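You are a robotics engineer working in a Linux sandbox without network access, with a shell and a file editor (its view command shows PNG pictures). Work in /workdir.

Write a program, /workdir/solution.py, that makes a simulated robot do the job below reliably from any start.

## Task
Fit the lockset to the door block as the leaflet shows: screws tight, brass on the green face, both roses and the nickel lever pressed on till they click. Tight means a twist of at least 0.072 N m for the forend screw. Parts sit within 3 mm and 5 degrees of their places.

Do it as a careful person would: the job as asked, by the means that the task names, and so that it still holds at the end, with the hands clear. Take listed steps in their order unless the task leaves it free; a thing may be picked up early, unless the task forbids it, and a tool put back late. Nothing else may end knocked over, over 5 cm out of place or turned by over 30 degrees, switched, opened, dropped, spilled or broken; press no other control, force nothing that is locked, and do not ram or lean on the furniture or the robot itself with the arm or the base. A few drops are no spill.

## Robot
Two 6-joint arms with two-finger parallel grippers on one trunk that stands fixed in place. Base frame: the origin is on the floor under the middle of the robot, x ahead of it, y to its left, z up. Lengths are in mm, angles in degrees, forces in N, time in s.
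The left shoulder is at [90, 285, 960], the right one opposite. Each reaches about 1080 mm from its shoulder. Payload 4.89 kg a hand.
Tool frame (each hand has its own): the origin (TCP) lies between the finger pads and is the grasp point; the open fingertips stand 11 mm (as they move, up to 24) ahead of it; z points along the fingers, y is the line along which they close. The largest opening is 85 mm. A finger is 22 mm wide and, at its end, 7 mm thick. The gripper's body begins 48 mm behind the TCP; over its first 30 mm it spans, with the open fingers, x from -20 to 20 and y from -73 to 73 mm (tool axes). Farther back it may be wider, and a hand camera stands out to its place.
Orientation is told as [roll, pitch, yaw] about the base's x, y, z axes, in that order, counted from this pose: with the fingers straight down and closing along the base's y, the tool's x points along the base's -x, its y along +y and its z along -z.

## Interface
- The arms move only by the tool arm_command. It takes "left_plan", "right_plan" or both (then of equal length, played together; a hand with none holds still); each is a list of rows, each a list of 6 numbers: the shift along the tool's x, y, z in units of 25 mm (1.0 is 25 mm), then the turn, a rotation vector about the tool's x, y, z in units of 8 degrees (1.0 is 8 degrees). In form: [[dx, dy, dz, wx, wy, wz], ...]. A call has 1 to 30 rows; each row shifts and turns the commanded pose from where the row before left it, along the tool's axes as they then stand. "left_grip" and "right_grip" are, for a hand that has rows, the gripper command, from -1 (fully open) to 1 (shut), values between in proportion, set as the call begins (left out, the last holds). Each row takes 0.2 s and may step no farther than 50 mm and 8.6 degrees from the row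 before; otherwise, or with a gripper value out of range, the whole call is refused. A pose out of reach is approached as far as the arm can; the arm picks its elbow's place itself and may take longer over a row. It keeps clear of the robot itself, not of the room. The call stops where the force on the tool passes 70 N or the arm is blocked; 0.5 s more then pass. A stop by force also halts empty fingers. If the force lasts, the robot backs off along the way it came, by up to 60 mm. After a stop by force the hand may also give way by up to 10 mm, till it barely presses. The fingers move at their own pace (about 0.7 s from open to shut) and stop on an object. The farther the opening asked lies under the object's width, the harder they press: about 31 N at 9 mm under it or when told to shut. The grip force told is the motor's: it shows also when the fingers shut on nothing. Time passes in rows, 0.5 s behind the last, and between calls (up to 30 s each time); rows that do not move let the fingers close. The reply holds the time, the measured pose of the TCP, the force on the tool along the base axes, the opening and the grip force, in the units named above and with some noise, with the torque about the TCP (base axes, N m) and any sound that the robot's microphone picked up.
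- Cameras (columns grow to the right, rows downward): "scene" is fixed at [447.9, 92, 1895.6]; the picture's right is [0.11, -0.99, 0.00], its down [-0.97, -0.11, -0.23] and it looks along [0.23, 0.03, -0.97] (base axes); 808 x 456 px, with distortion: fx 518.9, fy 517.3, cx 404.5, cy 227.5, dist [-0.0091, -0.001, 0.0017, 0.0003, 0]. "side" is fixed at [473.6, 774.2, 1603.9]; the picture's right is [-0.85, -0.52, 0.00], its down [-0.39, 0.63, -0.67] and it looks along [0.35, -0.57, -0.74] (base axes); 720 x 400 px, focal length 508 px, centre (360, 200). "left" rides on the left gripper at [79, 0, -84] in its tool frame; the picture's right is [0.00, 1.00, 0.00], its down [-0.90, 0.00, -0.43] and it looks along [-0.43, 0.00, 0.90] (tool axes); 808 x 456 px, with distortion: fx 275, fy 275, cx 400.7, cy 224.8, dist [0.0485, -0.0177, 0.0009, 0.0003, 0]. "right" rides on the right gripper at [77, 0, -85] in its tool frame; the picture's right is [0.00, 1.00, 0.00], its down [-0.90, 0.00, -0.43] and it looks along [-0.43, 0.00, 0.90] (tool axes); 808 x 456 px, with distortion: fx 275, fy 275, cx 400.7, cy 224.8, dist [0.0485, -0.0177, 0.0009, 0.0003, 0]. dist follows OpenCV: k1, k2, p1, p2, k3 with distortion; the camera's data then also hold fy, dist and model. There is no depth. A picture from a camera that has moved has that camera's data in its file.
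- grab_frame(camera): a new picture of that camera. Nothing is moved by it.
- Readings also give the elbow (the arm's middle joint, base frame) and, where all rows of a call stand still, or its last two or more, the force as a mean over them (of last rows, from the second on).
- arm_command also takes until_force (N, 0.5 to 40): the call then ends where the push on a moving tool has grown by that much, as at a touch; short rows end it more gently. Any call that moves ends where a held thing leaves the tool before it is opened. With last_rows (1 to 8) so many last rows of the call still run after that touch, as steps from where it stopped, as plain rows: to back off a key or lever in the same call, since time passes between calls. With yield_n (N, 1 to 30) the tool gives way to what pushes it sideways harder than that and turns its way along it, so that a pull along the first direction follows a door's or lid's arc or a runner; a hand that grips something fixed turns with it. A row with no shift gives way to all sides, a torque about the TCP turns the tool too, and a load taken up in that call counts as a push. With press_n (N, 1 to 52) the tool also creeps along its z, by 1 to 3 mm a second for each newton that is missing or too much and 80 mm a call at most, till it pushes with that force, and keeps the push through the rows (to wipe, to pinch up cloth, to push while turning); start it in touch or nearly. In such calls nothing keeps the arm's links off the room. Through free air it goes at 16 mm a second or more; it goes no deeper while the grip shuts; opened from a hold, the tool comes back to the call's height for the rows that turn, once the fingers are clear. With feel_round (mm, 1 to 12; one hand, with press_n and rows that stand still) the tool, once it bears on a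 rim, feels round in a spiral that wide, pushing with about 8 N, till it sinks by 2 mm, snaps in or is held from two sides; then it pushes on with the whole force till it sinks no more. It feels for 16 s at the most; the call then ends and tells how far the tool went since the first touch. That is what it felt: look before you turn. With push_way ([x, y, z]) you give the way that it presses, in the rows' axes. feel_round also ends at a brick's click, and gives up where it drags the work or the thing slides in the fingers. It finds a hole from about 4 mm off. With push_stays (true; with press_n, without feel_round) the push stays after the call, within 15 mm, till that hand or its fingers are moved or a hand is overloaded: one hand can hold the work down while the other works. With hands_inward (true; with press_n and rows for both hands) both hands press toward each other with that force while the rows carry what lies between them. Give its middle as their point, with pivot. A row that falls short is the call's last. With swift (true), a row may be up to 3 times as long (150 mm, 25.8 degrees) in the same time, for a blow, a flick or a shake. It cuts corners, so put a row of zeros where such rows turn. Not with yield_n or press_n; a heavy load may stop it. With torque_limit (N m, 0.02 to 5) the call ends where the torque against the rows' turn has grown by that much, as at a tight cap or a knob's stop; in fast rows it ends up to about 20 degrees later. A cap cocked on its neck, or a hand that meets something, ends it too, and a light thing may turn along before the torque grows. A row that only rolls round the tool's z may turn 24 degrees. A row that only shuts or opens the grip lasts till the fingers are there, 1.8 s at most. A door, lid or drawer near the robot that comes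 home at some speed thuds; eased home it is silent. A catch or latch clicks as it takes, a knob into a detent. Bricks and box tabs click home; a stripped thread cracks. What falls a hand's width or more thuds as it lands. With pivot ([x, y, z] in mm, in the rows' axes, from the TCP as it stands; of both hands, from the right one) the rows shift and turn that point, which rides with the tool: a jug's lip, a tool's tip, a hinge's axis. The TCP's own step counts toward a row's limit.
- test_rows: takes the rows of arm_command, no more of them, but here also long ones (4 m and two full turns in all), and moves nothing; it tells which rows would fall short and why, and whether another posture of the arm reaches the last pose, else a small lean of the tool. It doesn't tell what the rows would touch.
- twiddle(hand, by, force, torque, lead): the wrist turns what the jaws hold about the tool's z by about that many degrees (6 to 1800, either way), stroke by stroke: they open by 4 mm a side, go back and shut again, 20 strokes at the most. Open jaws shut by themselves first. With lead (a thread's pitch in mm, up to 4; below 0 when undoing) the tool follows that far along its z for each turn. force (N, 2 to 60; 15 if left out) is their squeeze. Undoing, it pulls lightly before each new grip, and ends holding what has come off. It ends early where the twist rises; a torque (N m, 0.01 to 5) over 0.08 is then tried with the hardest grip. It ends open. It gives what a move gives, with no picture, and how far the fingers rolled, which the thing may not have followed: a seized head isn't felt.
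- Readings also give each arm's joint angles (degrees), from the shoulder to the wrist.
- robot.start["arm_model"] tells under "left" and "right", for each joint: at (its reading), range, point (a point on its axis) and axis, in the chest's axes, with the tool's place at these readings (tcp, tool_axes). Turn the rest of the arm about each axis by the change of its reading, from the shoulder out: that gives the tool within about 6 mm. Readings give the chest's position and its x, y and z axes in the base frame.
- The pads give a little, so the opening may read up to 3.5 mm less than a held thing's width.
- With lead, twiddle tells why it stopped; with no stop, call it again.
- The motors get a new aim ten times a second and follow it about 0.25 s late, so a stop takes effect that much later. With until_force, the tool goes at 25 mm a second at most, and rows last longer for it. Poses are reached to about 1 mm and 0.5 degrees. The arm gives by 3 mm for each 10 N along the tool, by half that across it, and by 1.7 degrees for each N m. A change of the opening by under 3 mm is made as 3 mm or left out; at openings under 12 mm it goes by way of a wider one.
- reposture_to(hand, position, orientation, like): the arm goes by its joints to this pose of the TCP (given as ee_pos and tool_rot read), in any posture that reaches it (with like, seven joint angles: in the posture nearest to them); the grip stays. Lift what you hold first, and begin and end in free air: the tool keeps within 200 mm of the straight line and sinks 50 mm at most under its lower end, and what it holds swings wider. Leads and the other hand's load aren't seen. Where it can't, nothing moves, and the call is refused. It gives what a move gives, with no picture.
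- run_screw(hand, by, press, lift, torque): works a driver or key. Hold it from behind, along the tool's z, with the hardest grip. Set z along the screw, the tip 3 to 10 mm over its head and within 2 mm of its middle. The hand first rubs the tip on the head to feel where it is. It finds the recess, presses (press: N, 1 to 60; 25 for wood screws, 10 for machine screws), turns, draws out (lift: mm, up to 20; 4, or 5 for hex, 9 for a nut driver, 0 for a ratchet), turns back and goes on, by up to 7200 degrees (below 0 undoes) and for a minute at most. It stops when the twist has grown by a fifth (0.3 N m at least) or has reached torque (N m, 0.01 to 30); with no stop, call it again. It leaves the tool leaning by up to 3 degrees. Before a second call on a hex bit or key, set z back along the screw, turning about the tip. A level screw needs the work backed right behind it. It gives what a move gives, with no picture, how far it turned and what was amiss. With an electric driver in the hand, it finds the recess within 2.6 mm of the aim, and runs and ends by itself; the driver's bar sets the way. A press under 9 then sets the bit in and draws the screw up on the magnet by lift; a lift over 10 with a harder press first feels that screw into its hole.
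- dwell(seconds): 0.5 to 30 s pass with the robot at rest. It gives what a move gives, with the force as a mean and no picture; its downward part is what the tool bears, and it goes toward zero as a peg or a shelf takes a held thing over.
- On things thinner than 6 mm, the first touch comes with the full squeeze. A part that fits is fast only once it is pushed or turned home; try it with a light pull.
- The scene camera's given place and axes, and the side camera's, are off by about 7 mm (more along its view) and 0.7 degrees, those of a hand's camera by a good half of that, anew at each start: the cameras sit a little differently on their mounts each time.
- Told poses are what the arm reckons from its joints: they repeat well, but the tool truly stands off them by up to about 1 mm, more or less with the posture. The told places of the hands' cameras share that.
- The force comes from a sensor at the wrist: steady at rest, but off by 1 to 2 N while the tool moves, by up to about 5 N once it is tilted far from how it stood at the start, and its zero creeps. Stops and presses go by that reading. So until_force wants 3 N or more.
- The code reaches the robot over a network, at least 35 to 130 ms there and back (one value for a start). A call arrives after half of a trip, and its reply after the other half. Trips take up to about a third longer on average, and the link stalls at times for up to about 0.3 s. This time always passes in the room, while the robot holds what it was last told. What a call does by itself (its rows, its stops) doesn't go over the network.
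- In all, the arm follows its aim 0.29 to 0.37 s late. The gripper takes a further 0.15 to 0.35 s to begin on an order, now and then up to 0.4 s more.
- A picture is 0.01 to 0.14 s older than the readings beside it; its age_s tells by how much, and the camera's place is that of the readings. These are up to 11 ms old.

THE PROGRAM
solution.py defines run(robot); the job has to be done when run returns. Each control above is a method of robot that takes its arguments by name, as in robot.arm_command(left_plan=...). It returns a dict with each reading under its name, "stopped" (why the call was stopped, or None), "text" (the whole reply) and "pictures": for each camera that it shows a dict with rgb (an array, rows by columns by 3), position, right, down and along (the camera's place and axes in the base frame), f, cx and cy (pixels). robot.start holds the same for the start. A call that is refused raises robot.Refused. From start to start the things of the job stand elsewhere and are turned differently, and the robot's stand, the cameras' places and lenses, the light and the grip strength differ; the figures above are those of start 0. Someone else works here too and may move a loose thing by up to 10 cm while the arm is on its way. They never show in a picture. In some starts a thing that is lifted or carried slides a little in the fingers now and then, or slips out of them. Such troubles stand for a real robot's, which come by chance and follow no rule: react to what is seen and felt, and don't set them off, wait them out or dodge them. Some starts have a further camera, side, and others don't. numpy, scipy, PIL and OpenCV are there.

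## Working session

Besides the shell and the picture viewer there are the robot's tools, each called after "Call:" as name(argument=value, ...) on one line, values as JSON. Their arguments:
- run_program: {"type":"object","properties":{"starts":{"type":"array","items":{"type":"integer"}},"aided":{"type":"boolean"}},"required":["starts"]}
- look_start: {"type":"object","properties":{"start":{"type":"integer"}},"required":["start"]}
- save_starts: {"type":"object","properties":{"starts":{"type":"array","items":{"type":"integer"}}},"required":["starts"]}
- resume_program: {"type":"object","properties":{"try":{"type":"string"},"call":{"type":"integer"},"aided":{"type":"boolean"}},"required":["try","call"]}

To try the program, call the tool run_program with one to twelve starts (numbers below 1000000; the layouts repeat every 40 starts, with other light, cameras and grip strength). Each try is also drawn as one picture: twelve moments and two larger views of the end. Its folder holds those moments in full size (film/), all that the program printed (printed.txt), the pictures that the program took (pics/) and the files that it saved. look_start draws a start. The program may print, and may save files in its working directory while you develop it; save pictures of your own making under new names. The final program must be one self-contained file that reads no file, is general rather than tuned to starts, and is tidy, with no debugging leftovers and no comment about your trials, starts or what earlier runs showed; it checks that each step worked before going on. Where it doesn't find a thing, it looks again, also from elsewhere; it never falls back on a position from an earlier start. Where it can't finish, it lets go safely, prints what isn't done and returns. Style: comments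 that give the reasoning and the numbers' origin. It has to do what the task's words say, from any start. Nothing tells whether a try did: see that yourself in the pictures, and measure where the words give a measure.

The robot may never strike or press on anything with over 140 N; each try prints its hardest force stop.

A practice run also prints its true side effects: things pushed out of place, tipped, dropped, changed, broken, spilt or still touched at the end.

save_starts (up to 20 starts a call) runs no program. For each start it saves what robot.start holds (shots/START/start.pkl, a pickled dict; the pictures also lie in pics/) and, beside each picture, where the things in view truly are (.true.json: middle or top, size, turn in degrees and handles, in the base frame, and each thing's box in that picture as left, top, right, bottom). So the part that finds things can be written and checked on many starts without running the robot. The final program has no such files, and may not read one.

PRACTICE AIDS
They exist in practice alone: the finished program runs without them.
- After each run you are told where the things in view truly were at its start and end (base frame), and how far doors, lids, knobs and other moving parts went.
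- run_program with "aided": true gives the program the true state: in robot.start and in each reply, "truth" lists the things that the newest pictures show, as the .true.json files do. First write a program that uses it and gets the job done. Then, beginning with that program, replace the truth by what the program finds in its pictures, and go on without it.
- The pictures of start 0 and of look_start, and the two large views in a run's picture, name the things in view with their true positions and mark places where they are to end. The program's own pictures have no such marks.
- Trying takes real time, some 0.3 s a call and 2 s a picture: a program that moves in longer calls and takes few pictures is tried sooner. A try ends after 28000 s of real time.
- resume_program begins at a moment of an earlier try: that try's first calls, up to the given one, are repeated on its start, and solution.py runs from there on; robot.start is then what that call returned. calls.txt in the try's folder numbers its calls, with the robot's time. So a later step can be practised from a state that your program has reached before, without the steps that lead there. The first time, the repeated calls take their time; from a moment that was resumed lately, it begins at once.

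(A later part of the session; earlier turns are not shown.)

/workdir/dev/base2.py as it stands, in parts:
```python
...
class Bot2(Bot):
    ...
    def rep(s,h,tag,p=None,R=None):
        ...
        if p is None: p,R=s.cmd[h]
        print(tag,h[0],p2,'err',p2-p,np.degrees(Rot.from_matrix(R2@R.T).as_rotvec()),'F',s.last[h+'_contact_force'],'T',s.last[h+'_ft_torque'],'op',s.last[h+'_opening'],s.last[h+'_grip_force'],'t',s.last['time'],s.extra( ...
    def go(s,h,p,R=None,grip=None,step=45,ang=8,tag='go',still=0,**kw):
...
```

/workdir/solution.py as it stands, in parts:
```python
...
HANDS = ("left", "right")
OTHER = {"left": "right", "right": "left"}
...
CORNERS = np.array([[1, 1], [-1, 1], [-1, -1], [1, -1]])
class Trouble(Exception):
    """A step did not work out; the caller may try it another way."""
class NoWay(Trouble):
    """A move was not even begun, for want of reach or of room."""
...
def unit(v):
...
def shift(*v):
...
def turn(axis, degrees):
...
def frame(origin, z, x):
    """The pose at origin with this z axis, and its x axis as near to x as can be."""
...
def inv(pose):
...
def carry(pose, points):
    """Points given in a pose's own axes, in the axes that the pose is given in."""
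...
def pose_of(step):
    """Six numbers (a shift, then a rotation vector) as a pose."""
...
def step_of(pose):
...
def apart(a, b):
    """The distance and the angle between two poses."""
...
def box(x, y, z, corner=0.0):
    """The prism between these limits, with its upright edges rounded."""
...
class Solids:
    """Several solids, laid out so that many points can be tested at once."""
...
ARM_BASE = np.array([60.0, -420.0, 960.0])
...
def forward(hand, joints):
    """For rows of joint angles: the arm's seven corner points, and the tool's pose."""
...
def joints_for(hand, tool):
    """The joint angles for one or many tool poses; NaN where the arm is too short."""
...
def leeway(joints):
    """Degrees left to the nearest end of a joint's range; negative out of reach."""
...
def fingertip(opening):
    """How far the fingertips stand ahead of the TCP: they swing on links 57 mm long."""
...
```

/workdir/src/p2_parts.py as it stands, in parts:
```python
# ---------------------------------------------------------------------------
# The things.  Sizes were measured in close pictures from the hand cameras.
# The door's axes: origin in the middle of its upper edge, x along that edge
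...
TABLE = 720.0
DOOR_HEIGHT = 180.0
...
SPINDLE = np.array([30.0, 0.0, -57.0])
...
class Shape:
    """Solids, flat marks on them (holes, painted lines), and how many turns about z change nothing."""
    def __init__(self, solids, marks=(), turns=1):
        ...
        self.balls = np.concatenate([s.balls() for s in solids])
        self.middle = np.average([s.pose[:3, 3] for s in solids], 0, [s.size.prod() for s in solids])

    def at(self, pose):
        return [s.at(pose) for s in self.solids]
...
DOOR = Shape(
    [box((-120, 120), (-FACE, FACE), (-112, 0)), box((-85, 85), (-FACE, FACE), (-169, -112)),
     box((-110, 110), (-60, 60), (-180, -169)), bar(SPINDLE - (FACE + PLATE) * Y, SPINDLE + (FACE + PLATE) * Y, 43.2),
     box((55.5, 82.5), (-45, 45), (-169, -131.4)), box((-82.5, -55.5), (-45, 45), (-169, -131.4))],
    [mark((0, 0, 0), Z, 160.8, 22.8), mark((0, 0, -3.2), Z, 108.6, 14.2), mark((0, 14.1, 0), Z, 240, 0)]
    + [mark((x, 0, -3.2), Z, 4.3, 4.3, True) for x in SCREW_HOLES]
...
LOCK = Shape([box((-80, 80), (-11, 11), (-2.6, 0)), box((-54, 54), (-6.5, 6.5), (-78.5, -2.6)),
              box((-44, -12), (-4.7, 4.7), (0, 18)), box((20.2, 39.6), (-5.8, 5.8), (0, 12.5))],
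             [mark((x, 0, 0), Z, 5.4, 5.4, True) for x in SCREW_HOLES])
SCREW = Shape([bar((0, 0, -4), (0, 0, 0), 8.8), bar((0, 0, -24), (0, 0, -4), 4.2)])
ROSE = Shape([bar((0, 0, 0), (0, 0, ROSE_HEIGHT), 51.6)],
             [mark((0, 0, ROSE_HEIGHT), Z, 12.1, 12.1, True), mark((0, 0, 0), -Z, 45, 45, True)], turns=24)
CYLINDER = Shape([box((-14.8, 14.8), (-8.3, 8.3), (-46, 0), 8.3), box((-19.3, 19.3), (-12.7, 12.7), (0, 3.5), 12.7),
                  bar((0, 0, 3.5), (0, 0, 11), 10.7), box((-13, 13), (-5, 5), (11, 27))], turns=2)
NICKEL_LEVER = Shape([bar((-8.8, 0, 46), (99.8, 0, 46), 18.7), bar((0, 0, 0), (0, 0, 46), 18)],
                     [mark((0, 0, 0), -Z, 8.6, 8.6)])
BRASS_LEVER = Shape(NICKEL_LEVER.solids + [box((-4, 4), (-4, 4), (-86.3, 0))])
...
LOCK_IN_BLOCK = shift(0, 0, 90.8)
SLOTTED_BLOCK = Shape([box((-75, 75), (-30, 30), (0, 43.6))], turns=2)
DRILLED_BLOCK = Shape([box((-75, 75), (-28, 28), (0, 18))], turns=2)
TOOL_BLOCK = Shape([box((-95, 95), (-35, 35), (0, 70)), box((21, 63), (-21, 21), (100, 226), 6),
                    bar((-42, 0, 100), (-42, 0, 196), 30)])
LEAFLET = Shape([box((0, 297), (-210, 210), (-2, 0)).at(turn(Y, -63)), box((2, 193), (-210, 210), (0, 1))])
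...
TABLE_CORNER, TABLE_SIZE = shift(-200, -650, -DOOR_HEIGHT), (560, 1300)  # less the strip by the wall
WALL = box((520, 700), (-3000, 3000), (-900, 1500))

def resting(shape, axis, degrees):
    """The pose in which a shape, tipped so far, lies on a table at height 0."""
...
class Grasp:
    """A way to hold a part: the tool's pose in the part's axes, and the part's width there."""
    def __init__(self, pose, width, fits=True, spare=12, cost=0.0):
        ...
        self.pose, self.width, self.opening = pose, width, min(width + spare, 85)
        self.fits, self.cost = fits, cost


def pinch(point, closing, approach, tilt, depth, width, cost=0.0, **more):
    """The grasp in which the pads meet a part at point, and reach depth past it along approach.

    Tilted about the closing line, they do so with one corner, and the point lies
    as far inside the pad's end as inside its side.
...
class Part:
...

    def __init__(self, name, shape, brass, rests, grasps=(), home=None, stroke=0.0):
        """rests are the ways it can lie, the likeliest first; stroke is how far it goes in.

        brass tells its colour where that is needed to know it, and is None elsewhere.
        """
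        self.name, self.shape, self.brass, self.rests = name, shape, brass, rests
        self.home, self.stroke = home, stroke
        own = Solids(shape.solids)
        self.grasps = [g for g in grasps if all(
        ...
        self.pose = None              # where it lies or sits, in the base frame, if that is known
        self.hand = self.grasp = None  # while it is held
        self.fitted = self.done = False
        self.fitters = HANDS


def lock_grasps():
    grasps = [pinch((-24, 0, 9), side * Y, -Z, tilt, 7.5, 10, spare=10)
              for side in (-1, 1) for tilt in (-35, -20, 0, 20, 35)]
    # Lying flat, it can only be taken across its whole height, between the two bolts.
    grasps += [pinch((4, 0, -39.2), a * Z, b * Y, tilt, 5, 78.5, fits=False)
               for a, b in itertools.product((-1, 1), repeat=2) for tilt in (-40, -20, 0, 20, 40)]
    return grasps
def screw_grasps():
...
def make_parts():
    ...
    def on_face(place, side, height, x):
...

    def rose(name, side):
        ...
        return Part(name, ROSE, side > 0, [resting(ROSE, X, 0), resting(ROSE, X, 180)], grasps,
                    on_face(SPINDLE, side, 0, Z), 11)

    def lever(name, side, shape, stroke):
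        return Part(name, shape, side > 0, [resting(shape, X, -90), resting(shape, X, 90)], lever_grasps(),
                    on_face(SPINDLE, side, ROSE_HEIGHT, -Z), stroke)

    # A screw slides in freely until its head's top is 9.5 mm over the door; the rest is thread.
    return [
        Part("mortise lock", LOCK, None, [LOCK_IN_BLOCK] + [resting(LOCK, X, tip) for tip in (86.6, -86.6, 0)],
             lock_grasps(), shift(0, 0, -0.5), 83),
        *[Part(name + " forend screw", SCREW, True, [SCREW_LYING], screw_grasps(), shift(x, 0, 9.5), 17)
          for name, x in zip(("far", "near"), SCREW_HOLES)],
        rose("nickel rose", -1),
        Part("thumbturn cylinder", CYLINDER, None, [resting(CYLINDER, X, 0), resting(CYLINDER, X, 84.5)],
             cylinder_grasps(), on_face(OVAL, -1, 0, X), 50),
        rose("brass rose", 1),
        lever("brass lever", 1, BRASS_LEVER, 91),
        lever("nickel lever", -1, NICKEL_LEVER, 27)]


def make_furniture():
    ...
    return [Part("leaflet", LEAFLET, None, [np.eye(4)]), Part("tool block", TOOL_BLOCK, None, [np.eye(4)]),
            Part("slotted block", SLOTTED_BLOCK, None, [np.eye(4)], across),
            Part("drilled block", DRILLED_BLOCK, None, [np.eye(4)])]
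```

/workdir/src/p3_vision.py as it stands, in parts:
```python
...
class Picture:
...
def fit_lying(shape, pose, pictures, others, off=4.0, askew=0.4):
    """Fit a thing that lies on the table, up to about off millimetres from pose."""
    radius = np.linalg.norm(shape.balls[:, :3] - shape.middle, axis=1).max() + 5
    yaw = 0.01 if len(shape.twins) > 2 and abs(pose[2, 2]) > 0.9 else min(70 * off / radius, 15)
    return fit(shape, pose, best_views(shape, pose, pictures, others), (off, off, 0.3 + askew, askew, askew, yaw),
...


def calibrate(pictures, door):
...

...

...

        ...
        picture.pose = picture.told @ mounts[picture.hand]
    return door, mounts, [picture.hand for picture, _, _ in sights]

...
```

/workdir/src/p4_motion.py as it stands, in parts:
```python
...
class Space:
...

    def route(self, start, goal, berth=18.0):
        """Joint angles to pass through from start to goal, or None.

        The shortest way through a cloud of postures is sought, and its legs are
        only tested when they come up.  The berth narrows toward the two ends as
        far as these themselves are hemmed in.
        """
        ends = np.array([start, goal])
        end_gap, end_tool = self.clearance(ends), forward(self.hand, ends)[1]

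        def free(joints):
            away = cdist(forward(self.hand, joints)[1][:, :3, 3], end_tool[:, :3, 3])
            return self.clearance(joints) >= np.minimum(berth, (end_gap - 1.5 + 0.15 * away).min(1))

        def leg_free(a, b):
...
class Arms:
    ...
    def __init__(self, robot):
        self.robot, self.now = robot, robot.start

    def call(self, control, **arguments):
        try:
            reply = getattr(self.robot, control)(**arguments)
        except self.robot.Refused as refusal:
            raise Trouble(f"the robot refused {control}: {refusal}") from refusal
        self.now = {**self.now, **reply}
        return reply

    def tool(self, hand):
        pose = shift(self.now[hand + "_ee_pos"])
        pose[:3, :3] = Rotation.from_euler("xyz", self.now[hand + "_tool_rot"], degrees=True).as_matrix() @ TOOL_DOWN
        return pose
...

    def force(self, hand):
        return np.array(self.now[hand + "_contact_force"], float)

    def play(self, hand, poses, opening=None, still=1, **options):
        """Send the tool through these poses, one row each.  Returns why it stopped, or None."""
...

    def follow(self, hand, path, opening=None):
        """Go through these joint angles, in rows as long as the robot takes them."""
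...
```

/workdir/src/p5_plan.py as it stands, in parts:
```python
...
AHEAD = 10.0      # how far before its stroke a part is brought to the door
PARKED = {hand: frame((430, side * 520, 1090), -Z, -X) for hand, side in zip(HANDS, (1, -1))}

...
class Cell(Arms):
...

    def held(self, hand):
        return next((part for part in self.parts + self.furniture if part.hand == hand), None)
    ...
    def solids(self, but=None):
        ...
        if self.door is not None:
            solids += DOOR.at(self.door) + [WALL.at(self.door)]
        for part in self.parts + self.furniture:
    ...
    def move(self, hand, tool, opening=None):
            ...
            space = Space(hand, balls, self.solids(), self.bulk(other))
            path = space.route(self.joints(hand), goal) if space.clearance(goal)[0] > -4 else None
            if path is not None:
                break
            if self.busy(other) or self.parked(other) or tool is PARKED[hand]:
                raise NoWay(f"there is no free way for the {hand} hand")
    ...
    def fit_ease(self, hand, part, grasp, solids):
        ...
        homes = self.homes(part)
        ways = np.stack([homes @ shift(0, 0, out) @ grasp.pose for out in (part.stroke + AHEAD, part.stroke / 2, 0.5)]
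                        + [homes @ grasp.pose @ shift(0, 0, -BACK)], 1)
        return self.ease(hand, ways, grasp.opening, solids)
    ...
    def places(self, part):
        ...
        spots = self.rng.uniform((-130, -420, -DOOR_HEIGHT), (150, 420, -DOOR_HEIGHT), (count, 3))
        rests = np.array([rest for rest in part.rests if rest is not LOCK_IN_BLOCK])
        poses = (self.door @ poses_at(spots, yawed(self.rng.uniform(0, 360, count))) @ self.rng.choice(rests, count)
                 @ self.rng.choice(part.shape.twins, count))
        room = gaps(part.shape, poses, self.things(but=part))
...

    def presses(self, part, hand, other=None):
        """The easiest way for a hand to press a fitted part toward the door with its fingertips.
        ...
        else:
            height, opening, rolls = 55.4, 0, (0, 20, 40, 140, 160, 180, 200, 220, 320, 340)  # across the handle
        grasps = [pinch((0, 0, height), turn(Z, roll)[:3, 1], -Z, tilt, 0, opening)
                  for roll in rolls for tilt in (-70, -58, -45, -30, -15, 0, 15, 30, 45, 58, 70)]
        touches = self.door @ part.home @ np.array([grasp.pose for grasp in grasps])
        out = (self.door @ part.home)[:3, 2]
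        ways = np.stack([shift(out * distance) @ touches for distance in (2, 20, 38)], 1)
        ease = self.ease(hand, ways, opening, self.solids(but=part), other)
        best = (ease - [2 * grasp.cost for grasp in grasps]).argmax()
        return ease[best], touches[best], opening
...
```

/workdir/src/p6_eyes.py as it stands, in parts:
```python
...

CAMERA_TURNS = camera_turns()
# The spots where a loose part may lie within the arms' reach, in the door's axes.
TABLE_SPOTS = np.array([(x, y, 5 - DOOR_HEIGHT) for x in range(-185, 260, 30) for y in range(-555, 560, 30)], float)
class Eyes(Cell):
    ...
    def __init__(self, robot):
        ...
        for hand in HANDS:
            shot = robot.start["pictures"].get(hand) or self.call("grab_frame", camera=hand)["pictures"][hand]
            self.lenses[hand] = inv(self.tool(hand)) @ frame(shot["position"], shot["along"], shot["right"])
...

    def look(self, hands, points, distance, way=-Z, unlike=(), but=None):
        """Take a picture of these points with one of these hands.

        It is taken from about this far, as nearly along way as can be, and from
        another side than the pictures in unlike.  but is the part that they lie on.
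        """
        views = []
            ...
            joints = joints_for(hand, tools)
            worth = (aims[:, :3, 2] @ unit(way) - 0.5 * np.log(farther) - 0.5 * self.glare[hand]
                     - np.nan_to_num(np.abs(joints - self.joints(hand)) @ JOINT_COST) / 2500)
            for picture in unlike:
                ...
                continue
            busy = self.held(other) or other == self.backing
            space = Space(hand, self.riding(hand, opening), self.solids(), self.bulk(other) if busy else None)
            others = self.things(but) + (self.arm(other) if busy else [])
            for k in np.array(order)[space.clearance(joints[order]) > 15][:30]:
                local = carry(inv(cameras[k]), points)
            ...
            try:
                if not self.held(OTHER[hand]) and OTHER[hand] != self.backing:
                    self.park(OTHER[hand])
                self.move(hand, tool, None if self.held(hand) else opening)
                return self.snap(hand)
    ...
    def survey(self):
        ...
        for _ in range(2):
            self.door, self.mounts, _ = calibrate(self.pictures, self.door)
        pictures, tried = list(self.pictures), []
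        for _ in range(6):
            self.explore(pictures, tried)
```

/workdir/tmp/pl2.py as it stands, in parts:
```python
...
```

```bash
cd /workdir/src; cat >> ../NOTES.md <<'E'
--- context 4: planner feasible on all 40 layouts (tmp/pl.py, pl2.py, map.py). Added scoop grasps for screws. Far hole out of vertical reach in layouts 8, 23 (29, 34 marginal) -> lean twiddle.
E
python - <<'E'
import re
s=open('p2_parts.py').read()
s=s.replace('''        self.middle = np.average([s.pose[:3, 3] for s in solids], 0, [s.size.prod() for s in solids])
''','''        self.middle = np.average([s.pose[:3, 3] for s in solids], 0, [s.size.prod() for s in solids])
        self.radius = np.linalg.norm(self.balls[:, :3] - self.middle, axis=1).max() + 5
''')
s=s.replace('''DRILLED_BLOCK = Shape(''','''LOADED_BLOCK = Shape(SLOTTED_BLOCK.solids + LOCK.at(LOCK_IN_BLOCK), [m.at(LOCK_IN_BLOCK) for m in LOCK.marks])
DRILLED_BLOCK = Shape(''')
s=s.replace('''WALL = box((520, 700), (-3000, 3000), (-900, 1500))''','''LEAFLET_PATCH = shift(120, -150, -DOOR_HEIGHT), (385, 790)               # it stands behind the door, facing it
# The strip by the wall is not searched, and is kept clear of, 10 cm high, whatever may lie there.
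WALL = [box((520, 700), (-3000, 3000), (-900, 1500)), box((360, 520), (-650, 650), (-DOOR_HEIGHT, -80))]''')
s=s.replace('''        self.fits, self.cost = fits, cost

''','''        self.fits, self.cost = fits, cost

    def but(self, pose):
        """This grasp as it has turned out."""
        return Grasp(pose, self.width, self.fits, self.opening - self.width, self.cost)

''')
s=s.replace('''    def __init__(self, name, shape, brass, rests, grasps=(), home=None, stroke=0.0):
        """rests are the ways it can lie, the likeliest first; stroke is how far it goes in.

        brass tells its colour where that is needed to know it, and is None elsewhere.
        """
        self.name, self.shape, self.brass, self.rests = name, shape, brass, rests
        self.home, self.stroke = home, stroke
''','''    def __init__(self, name, shape, brass, rests, grasps=(), home=None, stroke=0.0, short=0.0):
        """rests are the ways it can lie, the likeliest first.

        brass tells its colour where that is needed to know it, and is None elsewhere.
        At stroke from its home it is still some 4 mm clear of the hole's rim.  A light
        push leaves it short of home by so much: the rest takes a snap, or the thread.
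        """
        self.name, self.shape, self.brass, self.rests = name, shape, brass, rests
        self.home, self.stroke, self.short = home, stroke, short
''')
s=s.replace('''        self.hand = self.grasp = None  # while it is held
        self.fitted = self.done = False
        self.fitters = HANDS
''','''        self.hand = self.grasp = None  # while it is held
        self.lost_at = None           # where it was last known to be, once it is missed
        self.fitted = False           # it sits in the door, though perhaps not yet home
        self.fast = not short         # it has snapped or been tightened, if it has to
        self.fitters = HANDS

    def lose(self, pose):
        self.lost_at = carry(pose, self.shape.middle)
        self.pose = self.hand = self.grasp = None
        self.fitted, self.fast = False, not self.short
''')
s=s.replace('''                    on_face(SPINDLE, side, 0, Z), 11)''','''                    on_face(SPINDLE, side, 0, Z), 11, 2.0)''')
s=s.replace('''    def lever(name, side, shape, stroke):''','''    def lever(name, side, shape, stroke, short):''')
s=s.replace('''ROSE_HEIGHT, -Z), stroke)''','''ROSE_HEIGHT, -Z), stroke, short)''')
s=s.replace('''    # A screw slides in freely until its head's top is 9.5 mm over the door; the rest is thread.
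''','')
s=s.replace("screw_grasps(), shift(x, 0, 9.5), 17)","screw_grasps(), shift(x, 0, 3.5), 23.5, 6.0)")
s=s.replace('''BRASS_LEVER, 91),''','''BRASS_LEVER, 91, 0.0),''').replace('''NICKEL_LEVER, 27)]''','''NICKEL_LEVER, 27, 2.4)]''')
s=s.replace('''[LOCK_IN_BLOCK] + [resting(LOCK, X, tip) for tip in (86.6, -86.6, 0)]''','''[resting(LOCK, X, tip) for tip in (86.6, -86.6, 0)]''')
open('p2_parts.py','w').write(s)

s=open('p3_vision.py').read()
s=s.replace('''    radius = np.linalg.norm(shape.balls[:, :3] - shape.middle, axis=1).max() + 5
    yaw = 0.01 if len(shape.twins) > 2 and abs(pose[2, 2]) > 0.9 else min(70 * off / radius, 15)''','''    yaw = 0.01 if len(shape.twins) > 2 else min(70 * off / shape.radius, 15)''')
s=s.replace('''    return door, mounts, [picture.hand for picture, _, _ in sights]''','''    return door, mounts''')
open('p3_vision.py','w').write(s)

s=open('p4_motion.py').read()
s=s.replace('''    def route(self, start, goal, berth=18.0):
        """Joint angles to pass through from start to goal, or None.

        The shortest way through a cloud of postures is sought, and its legs are
        only tested when they come up.  The berth narrows toward the two ends as
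        far as these themselves are hemmed in.
        """
        ends = np.array([start, goal])
        end_gap, end_tool = self.clearance(ends), forward(self.hand, ends)[1]

        def free(joints):
            away = cdist(forward(self.hand, joints)[1][:, :3, 3], end_tool[:, :3, 3])
            return self.clearance(joints) >= np.minimum(berth, (end_gap - 1.5 + 0.15 * away).min(1))
''','''    def route(self, start, goal, over=None, berth=18.0):
        """Joint angles to pass through from start to goal, or None.

        The shortest way through a cloud of postures is sought, and its legs are
        only tested when they come up.  The berth narrows toward the two ends as
        far as these themselves are hemmed in.  If over is a box, the tool stays
        in it, or as near to it as at the ends.
        """
        ends = np.array([start, goal])
        end_gap, end_tool = self.clearance(ends), forward(self.hand, ends)[1]
        over = over and Solids([over])

        def free(joints):
            places = forward(self.hand, joints)[1][:, :3, 3]
            away = cdist(places, end_tool[:, :3, 3])
            clear = self.clearance(joints) >= np.minimum(berth, (end_gap - 1.5 + 0.15 * away).min(1))
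            return clear & (not over or over.distance(places) < max(0, *over.distance(end_tool[:, :3, 3]) + 10))
''')
s=s.replace('''        self.robot, self.now = robot, robot.start
''','''        self.robot, self.now = robot, robot.start
        self.snaps = 0    # how many snaps have been heard so far
''')
s=s.replace('''        self.now = {**self.now, **reply}
''','''        self.now = {**self.now, **reply}
        self.snaps += any(sound in str(reply.get("heard")) for sound in ("snap", "click"))
''')
s=s.replace('''    def force(self, hand):
        return np.array(self.now[hand + "_contact_force"], float)

''','')
s=s.replace('''    def follow(self, hand, path''','''    def settle(self, hand, pose, **options):
        """Go to a pose exactly: a short move overshoots by a few tenths of a millimetre, so it is repeated."""
        for _ in range(3):
            stopped = self.straight(hand, pose, 5.0, still=2, **options)
            if stopped or apart(self.tool(hand), pose)[0] < 0.25:
                break
        return stopped

    def press(self, hand, way, force, rows=8, **options):
        """Press along a way, given in the base frame."""
        return self.play(hand, [], still=rows, press_n=force, push_way=(way @ self.tool(hand)[:3, :3]).tolist(), **options)

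    def follow(self, hand, path''')
open('p4_motion.py','w').write(s)

s=open('p5_plan.py').read()
s=s.replace('''solids += DOOR.at(self.door) + [WALL.at(self.door)]''','''solids += DOOR.at(self.door) + [s.at(self.door) for s in WALL]''')
s=s.replace('''    def held(self, hand):''','''    def call(self, control, **arguments):
        """Any call may show that a hand has lost what it held: its fingers have then closed further."""
        reply = super().call(control, **arguments)
        for hand in HANDS:
            part = self.held(hand)
            if part and self.opening(hand) < (part.grasp.width - 4 if "left the tool" in str(reply["stopped"]) else 1.5):
                part.lose(self.where(part))
                raise Trouble(f"the {part.name} has slipped out of the {hand} hand")
        return reply

    def held(self, hand):''')
s=s.replace('''            path = space.route(self.joints(hand), goal) if space.clearance(goal)[0] > -4 else None
            if path is not None:
                break
''','''            # A part is carried low, and well inside the table's edge, wherever there is such a way.
            limits = [OVER_TABLE.at(self.door), None] if self.held(hand) else [None]
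            paths = (space.route(self.joints(hand), goal, over) for over in limits if space.clearance(goal)[0] > -4)
            path = next((path for path in paths if path is not None), None)
            if path is not None:
                break
''')
s=s.replace('''PARKED = {''','''OVER_TABLE = box((-130, 300), (-560, 560), (-DOOR_HEIGHT, 170))   # in the door's axes
PARKED = {''')
s=s.replace('''        ways = np.stack([homes @ shift(0, 0, out) @ grasp.pose for out in (part.stroke + AHEAD, part.stroke / 2, 0.5)]
                        + [homes @ grasp.pose @ shift(0, 0, -BACK)], 1)''','''        tools = [homes @ shift(0, 0, out) @ grasp.pose for out in np.linspace(part.stroke + AHEAD, part.short + 0.5, 3)]
        ways = np.stack(tools + [tools[-1] @ shift(0, 0, -BACK)], 1)''')
s=s.replace('''        rests = np.array([rest for rest in part.rests if rest is not LOCK_IN_BLOCK])
        poses = (self.door @ poses_at(spots, yawed(self.rng.uniform(0, 360, count))) @ self.rng.choice(rests, count)
''','''        poses = (self.door @ poses_at(spots, yawed(self.rng.uniform(0, 360, count))) @ self.rng.choice(part.rests, count)
''')
s=s.replace('''    def presses(self, part, hand, other=None):''','''    def presses(self, part, hand):''')
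s=s.replace('''            height, opening, rolls = 55.4, 0, (0, 20, 40, 140, 160, 180, 200, 220, 320, 340)  # across the handle
''','''            height, opening = 27 if part.shape is CYLINDER else 55.4, 0       # on the knob, or across the handle
            rolls = 0, 20, 40, 140, 160, 180, 200, 220, 320, 340
''')
s=s.replace('''        touches = self.door @ part.home @ np.array([grasp.pose for grasp in grasps])
        out = (self.door @ part.home)[:3, 2]
        ways = np.stack([shift(out * distance) @ touches for distance in (2, 20, 38)], 1)
        ease = self.ease(hand, ways, opening, self.solids(but=part), other)
''','''        touches = self.door @ part.home @ np.array([grasp.pose for grasp in grasps])
        ways = np.stack([shift(part.pose[:3, 2] * out) @ touches for out in (2, 20, 38)], 1)
        other = self.bulk(OTHER[hand]) if self.busy(OTHER[hand]) else None
        ease = self.ease(hand, ways, opening, self.solids(but=part), other)
''')
open('p5_plan.py','w').write(s)

s=open('p6_eyes.py').read()
s=s.replace("self.door, self.mounts, _ = calibrate","self.door, self.mounts = calibrate")
s=s.replace('''            busy = self.held(other) or other == self.backing
''','''            busy = self.busy(other)
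''')
s=s.replace('''                if not self.held(OTHER[hand]) and OTHER[hand] != self.backing:
                    self.park(OTHER[hand])
''','''                self.park(OTHER[hand])
''')
s=s.replace('''    def look(self, hands, points, distance, way=-Z, unlike=(), but=None):
        """Take a picture of these points with one of these hands.

        It is taken from about this far, as nearly along way as can be, and from
        another side than the pictures in unlike.  but is the part that they lie on.
        """''','''    def look(self, hands, points, distance, way=-Z, unlike=(), across=0 * Z, but=None):
        """Take a picture of these points with one of these hands.

        It is taken from about this far, as nearly along way and at right angles to across
        as can be, and from another side than the pictures in unlike.  but is the part that
        the points lie on.
        """''')
s=s.replace('''            worth = (aims[:, :3, 2] @ unit(way) - 0.5 * np.log(farther) - 0.5 * self.glare[hand]
                     - np''','''            worth = (aims[:, :3, 2] @ way - 1.5 * (aims[:, :3, 2] @ across) ** 2 - 0.5 * np.log(farther)
                     - 0.5 * self.glare[hand] - np''')
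s=s.replace("> 15][:30]:","> 15][:60]:")
s=s.replace('''        pictures, tried = list(self.pictures), []
        for _ in range(6):
            self.explore(pictures, tried)
''','''        pictures, tried = list(self.pictures), []
        for _ in range(6):
            self.explore(pictures, tried)
        self.take_stock(pictures, tried)
        self.unknown = 0

    def take_stock(self, pictures, tried):
        """Find all things whose places are not known, taking more pictures while one is missing.

        The large ones come first, so that their edges are not taken for those of small ones.
        """
        for part in self.furniture + sorted(self.parts, key=lambda part: -part.shape.radius):
            for more in (0, 2, 3, 3):
                if self.where(part) is None:
                    for _ in range(more):
                        self.explore(pictures, tried)
                    self.seek(part, pictures)
            if part.shape is TOOL_BLOCK and all(tall.pose is not None for tall in self.furniture[:2]):
                self.unknown = min(self.unknown, 110)   # the lock in its block is the tallest of the rest

    def seek(self, part, pictures):
        """Seek a thing in these pictures; what is doubtful there gets a closer look."""
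        lock, block = self.parts[0], self.furniture[2]
        patch, yaws = (self.door @ TABLE_CORNER, TABLE_SIZE), (0, 360)
        if part.shape is LEAFLET:
            patch, yaws = (self.door @ LEAFLET_PATCH[0], LEAFLET_PATCH[1]), (-35, 35)
        if part in (lock, block) and self.where(lock) is None:
            for seen in candidates(LOADED_BLOCK, block.rests, pictures, self.things(but=block), patch)[:1]:
                if seen.share > SURE:
                    block.pose, lock.pose = seen.pose, seen.pose @ LOCK_IN_BLOCK
                    return
        others = self.things()
        for seen in candidates(part.shape, part.rests, pictures, others, patch, part.brass, yaws)[:3]:
            if seen.share < SURE and part in self.parts:
                close = []
                for _ in range(2):
                    close.append(self.look_at(part, seen.pose, close))
                pictures += close
                seen = fit_lying(part.shape, seen.pose, close, others)
            if seen.share > LIKELY:
                part.pose = seen.pose
                return

    def look_at(self, part, pose, unlike=(), **options):
        points = carry(pose, part.shape.balls[::1 + len(part.shape.balls) // 20, :3])
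        return self.look([hand for hand in HANDS if not self.busy(hand)], points, 160 + 1.2 * part.shape.radius,
                         unlike=unlike, but=part, **options)

    def refit(self, part, pictures):
        """Fit a lying thing anew.  If it is not plainly where it was, someone may have moved it by up to 10 cm."""
        others = self.things(but=part)
        seen = fit_lying(part.shape, part.pose, pictures, others, 3.0)
        if seen.share < SURE:
            reach = 110 + part.shape.radius
            patch = shift(*carry(part.pose, part.shape.middle)[:2] - reach, TABLE), (2 * reach, 2 * reach)
            for elsewhere in candidates(part.shape, part.rests, pictures, others, patch, part.brass)[:1]:
                if elsewhere.share > max(seen.share + 0.12, LIKELY):
                    return elsewhere
        return seen

    def review(self, pictures, but=None):
        """Note it if these pictures show a loose thing plainly elsewhere than it was thought to be."""
        for part in self.furniture[1:] + self.parts:
            if part is not but and part.pose is not None and not part.fitted:
                middle = carry(part.pose, part.shape.middle)
                if any(p.project(middle[None])[1][0] and np.linalg.norm(p.pose[:3, 3] - middle) < 400 for p in pictures):
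                    seen = self.refit(part, pictures)
                    if seen.share > SURE and np.linalg.norm(carry(seen.pose, part.shape.middle) - middle) > 8:
                        part.pose = seen.pose

    def find(self, part):
        """Seek a missing thing: in its hole, if it was lost there, then round that place, then all over the table."""
        pictures = []
        if part.lost_at is not None:
            if part in self.parts and np.linalg.norm(
                    carry(inv(self.door @ part.home), part.lost_at)[:2] - part.shape.middle[:2]) < 15:
                if self.inspect(part) is not None:
                    return
            points = np.c_[part.lost_at[:2] + 90 * np.r_[CORNERS, [[0, 0]]], np.full(5, TABLE + 5)]
            for _ in range(2):
                pictures.append(self.look(HANDS, points, 330, unlike=pictures))
            self.review(pictures)
        self.take_stock(pictures, [])
        if part.pose is None:
            raise Trouble(f"the {part.name} is nowhere to be seen")

    def register(self, picture, part):
        """Put a picture right by what it shows of the door round a part's place.  Returns the correction.

        That takes out what the arm misjudges of its own pose, and what is left of the camera's error.
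        """
        fitted = [other for other in self.parts if other.fitted and other is not part]
        pieces = [(DOOR, np.eye(4))] + [(other.shape, inv(self.door) @ other.pose) for other in fitted]
        solids, marks = [], []
        for shape, pose in pieces:
            cover = Solids(shape.at(pose))
            marks = [m for m in marks if cover.distance(m.pose[None, :3, 3])[0] > 0.3] + [m.at(pose) for m in shape.marks]
            solids += shape.at(pose)
        others = self.things(but=DOOR) + (part.shape.at(part.pose) if part.fitted else [])
        seen = fit(Shape(solids, marks), self.door, [picture], (1.5, 1.5, 1.5, 0.3, 0.3, 0.3), others, self.door @ part.home)
        correction = self.door @ inv(seen.pose) if seen.share > LIKELY and seen.count > 60 else np.eye(4)
        picture.pose = correction @ picture.pose
        picture.robot_solids = [s.at(correction) for s in picture.robot_solids]
        return correction

    def gauge(self, part, pictures):
        """Measure how a part really lies in its hand.  It slides and turns mostly between the pads."""
        pose, tool, others = self.where(part), self.tool(part.hand), self.things(but=part)
        pads = tool @ shift(0, 0, fingertip(part.grasp.width) - 6)
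        seen = fit(part.shape, pose, pictures, (2, 1.2, 2, 1.5, 4, 1.5), others, pads)
        if seen.share < SURE:
            farther = fit(part.shape, pose, pictures, (6, 1.5, 6, 4, 14, 4), others, pads)
            seen = farther if farther.share > seen.share + 0.05 else seen
        if seen.share > FAINTLY:
            step = step_of(inv(pose) @ seen.pose)
            step[5] *= part.shape not in (ROSE, SCREW)   # how a round part is turned cannot be seen
            part.grasp = part.grasp.but(inv(pose @ pose_of(step)) @ tool)
        return seen.share > FAINTLY

    def inspect(self, part):
        """How far a part in the door is from home, seen from two sides; None if it is not there."""
        home = self.door @ part.home
        pose = part.pose if part.fitted else home
        pictures = []
        for _ in range(2):
            pictures.append(self.look_at(part, pose, pictures, way=-0.5 * unit(Z + home[:3, 2]), across=0.6 * home[:3, 2]))
            self.register(pictures[-1], part)
        others = self.things(but=part)
        outs = [carry(inv(home), pose[:3, 3])[2]] if part.fitted else np.arange(0, part.stroke - 4, 10)
        seen = max((fit(part.shape, home @ shift(0, 0, out), pictures, (0.6, 0.6, 4, 0.7, 0.7, 0.7), others) for out in outs),
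                   key=lambda seen: seen.share)
        if seen.share < (FAINTLY if part.fitted else SURE):
            return None
        out = carry(inv(home), seen.pose[:3, 3])[2]
        part.pose, part.fitted = home @ shift(0, 0, out), True
        return out
''')
s=s.replace('''CAMERA_TURNS = camera_turns()
''','''# The share of a shape's lines that lie on edges: from which a find is taken as it is, from
# which it is taken after a close look, and from which a thing known to be there is measured.
SURE, LIKELY, FAINTLY = 0.72, 0.5, 0.35
CAMERA_TURNS = camera_turns()
''')
open('p6_eyes.py','w').write(s)
E
cat > p7_job.py <<'E'


# ---------------------------------------------------------------------------
# The job.
# ---------------------------------------------------------------------------

# Where a part catches on a rim, the aim is tried again this far off, in case of a steady error.
NUDGES = [(0, 0), (0, 0), (0.7, 0), (-0.7, 0), (0, 0.7), (0, -0.7)]
SNAP_FORCE = 36.0    # the roses snap at about 20 N and the nickel lever at 27 N
HELD_FORCE = 24.0    # what a part can be pushed with before it slides between the pads
SCREW_TORQUE = 0.1   # well over the 0.072 N m asked for, and about what the pads can bring to bear
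SCREW_LEAD = 0.7     # an M4 thread


class Fitter(Eyes):
    """The steps of the job.  Each raises Trouble if it did not work, and leaves things so that it can be tried again."""

    def close_on(self, hand, part, grasp):
        """From just behind a grasp, go in and shut the fingers; come back if that goes amiss."""
        start, tool = self.tool(hand), self.where(part) @ grasp.pose
        self.straight(hand, tool @ shift(0, 0, 10 - BACK))
        if part.shape is SCREW:
            # The pads must reach within a millimetre of the table, so they feel for it.
            self.settle(hand, tool @ shift(0, 0, -8), until_force=6)
            if self.straight(hand, shift(0, 0, -3) @ tool, 2, until_force=4):
                self.straight(hand, shift(0, 0, 0.5) @ self.tool(hand))
        else:
            self.straight(hand, tool, 5, until_force=7, still=2)
        if apart(self.tool(hand), tool)[0] < 3.5:
            least = 1.5 if part.shape is SCREW and not grasp.fits else grasp.width - 3.5
            if least < self.grip(hand, 0) < grasp.width + 2.5:
                return
            self.grip(hand, grasp.opening)
        self.straight(hand, start)
        raise Trouble(f"the {hand} hand got no proper hold of the {part.name}")

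    def let_go(self, hand, grasp):
        self.grip(hand, grasp.opening)
        self.straight(hand, self.tool(hand) @ shift(0, 0, -BACK))

    def take(self, part, hand, grasp, pose):
        """Take hold of a lying thing.  Returns False if the last look shows it moved, so that a new plan is needed."""
        self.park(OTHER[hand])
        self.move(hand, pose @ grasp.pose @ shift(0, 0, -BACK), grasp.opening)
        part.pose, pictures = pose, [self.snap(hand)]
        self.review(pictures, but=part)
        seen = self.refit(part, pictures)
        if seen.share < FAINTLY:
            part.lose(pose)
            return False
        part.pose = seen.pose
        distance, angle = apart(pose @ grasp.pose, seen.pose @ grasp.pose)
        if distance > 5 or angle > 8:
            return False
        try:
            self.close_on(hand, part, grasp)
        except Trouble:
            part.lose(pose)
            raise
        part.pose, part.hand, part.grasp = None, hand, grasp
        return True

    def put(self, part, pose):
        """Lower a held thing to the table at this pose, and let go of it."""
        hand, grasp = part.hand, part.grasp
        self.straight(hand, shift(0, 0, -3) @ pose @ grasp.pose, 4, until_force=4)
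        part.pose, part.hand = shift(*(self.where(part) - pose)[:2, 3], 0) @ pose, None
        self.let_go(hand, grasp)

    def lay_down(self, part, regrasp=True):
        """Lay a held part on a free spot; for a regrasp, on one from which it can be taken well."""
        poses = self.places(part)[:12]
        if regrasp:
            poses.sort(key=lambda pose: -self.chain(part, pose)[0])
        self.park(OTHER[part.hand])
        for pose in poses:
            try:
                self.move(part.hand, shift(0, 0, LIFT / 2) @ pose @ part.grasp.pose)
            except NoWay:
                continue
            return self.put(part, pose)
        raise Trouble(f"there is no place to lay the {part.name} down")

    def hand_over(self, part, taker, grasp, pose):
        giver = part.hand
        self.move(giver, pose @ part.grasp.pose)
        self.gauge(part, [self.snap(giver)])
        if self.agree(part.grasp, grasp):
            self.move(taker, self.where(part) @ grasp.pose @ shift(0, 0, -BACK), grasp.opening)
            self.gauge(part, [self.snap(giver), self.snap(taker)])
            self.close_on(taker, part, grasp)
            given, part.hand, part.grasp = part.grasp, taker, grasp
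            self.let_go(giver, given)

    def fetch(self, part):
        """Get a part into a hand, so held that it can be put home."""
        for _ in range(12):
            if self.where(part) is None:
                self.find(part)
            if part.fitted:
                return
            chain = self.chain(part)[1]
            if not part.hand:
                if self.take(part, *(chain[0] if chain else self.any_pick(part))):
                    self.straight(part.hand, shift(0, 0, LIFT) @ self.tool(part.hand), 12)
            elif not chain:
                self.lay_down(part)
            elif len(chain) > 1:
                self.hand_over(part, *chain[1])
            else:
                return
        raise Trouble(f"the {part.name} could not be taken in a way that lets it be fitted")

    def any_pick(self, part):
        """The best way to take a part at all, to lay it down where there is more room."""
        picks = self.picks(part, part.pose, self.solids(but=part))
        if not picks:
            part.lose(part.pose)
            raise Trouble(f"no hand can get at the {part.name}")
        hand, grasp = max(picks, key=lambda pick: min(picks[pick][0], 14) - pick[1].cost)
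        return hand, grasp, picks[hand, grasp][1]

    def aim(self, part, nudge):
        """Bring a held part exactly before its hole, seen from both hands.  Returns the home it is aimed at."""
        hand, other = part.hand, OTHER[part.hand]
        home = self.homes(part)[self.fit_ease(hand, part, part.grasp, self.solids(but=part)).argmax()] @ shift(*nudge, 0)
        before = home @ shift(0, 0, part.stroke)
        if apart(self.where(part), before)[0] > AHEAD:
            self.move(hand, before @ shift(0, 0, AHEAD) @ part.grasp.pose)
        own = self.snap(hand)
        self.register(own, part)
        self.gauge(part, [own])
        self.settle(hand, before @ part.grasp.pose, until_force=6)

        # One camera cannot tell how far away a thing is, so the other hand's looks from the side.
        balls = part.shape.balls
        lead = balls[balls[:, 2] - balls[:, 3] < (balls[:, 2] - balls[:, 3]).min() + 3, :3]
        points = carry(before, np.r_[lead[::1 + len(lead) // 12], balls[::1 + len(balls) // 6, :3]])
        try:
            side = [self.look([other], points, 150, -0.4 * unit(Z + home[:3, 2]),
                              across=unit(points.mean(0) - own.pose[:3, 3]), but=part)]
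        except NoWay:
            side = []
        for _ in range(4):
            pictures = [self.snap(hand)] + side
            for picture in pictures:
                self.register(picture, part)
            if not self.gauge(part, pictures):
                raise Trouble(f"the {part.name} cannot be made out in the hand")
            error = inv(before) @ self.where(part)
            if np.linalg.norm((carry(error, lead) - lead)[:, :2], axis=1).max() < 0.4 and apart(error, np.eye(4))[1] < 1.2:
                break
            self.settle(hand, before @ part.grasp.pose, until_force=6)
            side = [self.snap(other) for _ in side]
        return home

    def push(self, part, home, force):
        """Push a held part toward home with this force at most.  Returns how far from home it stays."""
        self.straight(part.hand, home @ shift(0, 0, -1 - 0.3 * force) @ part.grasp.pose, 4, until_force=force)
        return carry(inv(home), self.where(part)[:3, 3])[2]

    def insert(self, part):
        """Put a held part into its hole, and let go of it there."""
        hand, snaps = part.hand, self.snaps
        for nudge in NUDGES:
            self.stop_backing()
            home = self.aim(part, nudge)
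            self.park(OTHER[hand])
            self.back(part)
            out = self.push(part, home, 4 if part.shape is SCREW else 8)
            for _ in range(3):
                # A screw would only tip over between the pads; the others can feel their way in.
                if out > part.short + 2 and part.shape is not SCREW:
                    self.press(hand, -home[:3, 2], 12, 4, feel_round=3)
                    felt = carry(inv(home), self.where(part)[:3, 3])
                    home, before = home @ shift(*felt[:2], 0), out
                    out = self.push(part, home, 8)
                    if out > before - 1.5:
                        break
            if out < part.short + 2:
                break
            self.straight(hand, shift(home[:3, 2] * (part.stroke - out)) @ self.tool(hand), 10)
        else:
            raise Trouble(f"the {part.name} does not go in")
        if part.shape is not SCREW:
            self.push(part, home, HELD_FORCE if part.short else 14)
            part.fast |= self.snaps > snaps
        part.pose, part.hand, part.fitted = self.door @ part.home @ shift(0, 0, 0 if part.fast else part.short), None, True
        self.let_go(hand, part.grasp)

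    def press_on(self, part, hand, force, **options):
        """Press a fitted part toward the door with the fingertips."""
        ease, touch, opening = self.presses(part, hand)
        if ease <= 0:
            raise NoWay(f"the {hand} hand cannot get at the {part.name} to press it")
        home = self.door @ part.home
        out = home[:3, 2]
        self.move(hand, shift(part.pose[:3, 3] - home[:3, 3] + 18 * out) @ touch, opening)
        self.straight(hand, shift(-4 * out) @ touch, 3, until_force=7)
        self.press(hand, -out, force, **options)

    def draw_back(self, hand, part):
        # A press leaves the commanded pose up to 18 mm deeper than the tool, so the first move falls short.
        away = shift(22 * part.pose[:3, 2]) @ self.tool(hand)
        for _ in range(2):
            self.straight(hand, away)

    def back(self, part):
        """The brass lever sits loose, and must be held against the nickel lever's push."""
        if part.shape is NICKEL_LEVER and not self.backing:
            hand = OTHER[part.fitters[0]]
            self.press_on(self.parts[6], hand, SNAP_FORCE + 4, push_stays=True)
            self.backing = hand

    def stop_backing(self):
        hand, self.backing = self.backing, None
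        if hand:
            self.draw_back(hand, self.parts[6])

    def press_home(self, part):
        """Press a fitted part home, and listen for its snap."""
        self.back(part)
        hand = max(part.fitters, key=lambda hand: self.presses(part, hand)[0])
        self.park(OTHER[hand])
        snaps = self.snaps
        self.press_on(part, hand, SNAP_FORCE if part.short else 15)
        part.fast |= self.snaps > snaps
        self.draw_back(hand, part)

    def over_screw(self, screw):
        """The hand that can turn a screw, its tool's pose with the shut fingertips on the seated head, and its lean.

        At the end of its reach, the hand has to lean by a few degrees.
        """
        head = (self.door @ screw.home)[:3, 3]
        for lean in np.arange(0, 8, 0.5):
            ways = []
            for hand in HANDS:
                outward = unit((head - ARM_BASE * (1, -1 if hand == "left" else 1, 1)) * (X + Y))
                tip = shift(head) @ turn(np.cross(outward, Z), lean) @ frame(0 * Z, -Z, -self.door[:3, 0])
                tool = tip @ shift(0, 0, -fingertip(0))
                ways.append((leeway(joints_for(hand, tool @ shift(0, 0, -SCREW_CLEAR))), hand, tool))
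            ease, hand, tool = max(ways, key=lambda way: way[0])
            if ease > 3:
                return hand, tool, lean
        raise NoWay(f"the {screw.name} is out of reach")

    def tighten(self, screw):
        """Turn a screw in with the fingertips until its head is down and the twist has risen."""
        hand, seat, lean = self.over_screw(screw)
        self.park(OTHER[hand])
        self.move(hand, seat @ shift(0, 0, -SCREW_CLEAR), 30)
        seat = inv(self.register(self.snap(hand), screw)) @ seat
        # The pads take the head, 4 mm high, as deep as leaves their corners, 17 mm out, clear of the forend.
        depth = 3.2 - 17 * math.sin(math.radians(lean)) - fingertip(8.8) + fingertip(0)
        twisted = False
        for _ in range(8):
            self.straight(hand, self.tool(hand) @ shift(0, 0, -7))
            self.move(hand, seat @ shift(0, 0, -SCREW_CLEAR), 0)
            self.settle(hand, seat @ shift(0, 0, -screw.short - 4), until_force=5)
            self.straight(hand, seat @ shift(0, 0, 3), 2, until_force=4)
            out = -carry(inv(seat), self.tool(hand)[:3, 3])[2]
            if twisted and out < 1.3:
                screw.pose, screw.fast = self.door @ screw.home, True
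            if screw.fast or out < -2:
                break
            self.straight(hand, seat @ shift(0, 0, -out - 2), opening=18)
            self.settle(hand, seat @ shift(0, 0, depth - out), until_force=5)
            stopped = self.call("twiddle", hand=hand, by=900, force=15, torque=SCREW_TORQUE, lead=SCREW_LEAD)["stopped"]
            twisted = "twist" in str(stopped)
        self.straight(hand, self.tool(hand) @ shift(0, 0, -SCREW_CLEAR))

    def fasten(self, part):
        """Get a part that sits in the door home and fast, and see that it is."""
        out = 0
        for _ in range(4):
            if part.shape is SCREW and not part.fast:
                self.tighten(part)
            elif out > 1.5 or not part.fast:
                self.press_home(part)
            self.stop_backing()
            out = self.inspect(part)
            if out is None:
                part.lose(part.pose)
                raise Trouble(f"the {part.name} has not stayed in the door")
            if part.fast and out < 1.5:
                return
        raise Trouble(f"the {part.name} does not go home")

    def locate(self, thing):
        if thing.pose is not None:
            seen = self.refit(thing, [self.look_at(thing, thing.pose)])
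            thing.pose = seen.pose
            if seen.share < LIKELY:
                thing.lose(seen.pose)
        if thing.pose is None:
            self.find(thing)

    def slide(self, thing, goals, cost):
        """Slide a thing over the table to one of these poses, barely lifted."""
        hand, grasp, twin, goal = self.shove(thing, goals, cost / 5)
        if self.take(thing, hand, grasp, thing.pose @ twin):
            self.straight(hand, shift(0, 0, 1.5) @ self.tool(hand))
            self.straight(hand, shift(0, 0, 1.5) @ goal @ twin @ grasp.pose, 6, until_force=15)
            self.put(thing, shift(0, 0, -1.5) @ self.where(thing))
        self.locate(thing)

    def clear_way(self, part):
        """The brass lever's handle hangs down as it goes in, and the empty block may stand in its way."""
        block, sweep = self.furniture[2], self.sweep(part)
        if part.shape is not BRASS_LEVER or part.hand:
            return
        self.locate(block)
        for _ in range(5):
            if gaps(block.shape, block.pose[None], sweep)[0] > 3:
                return
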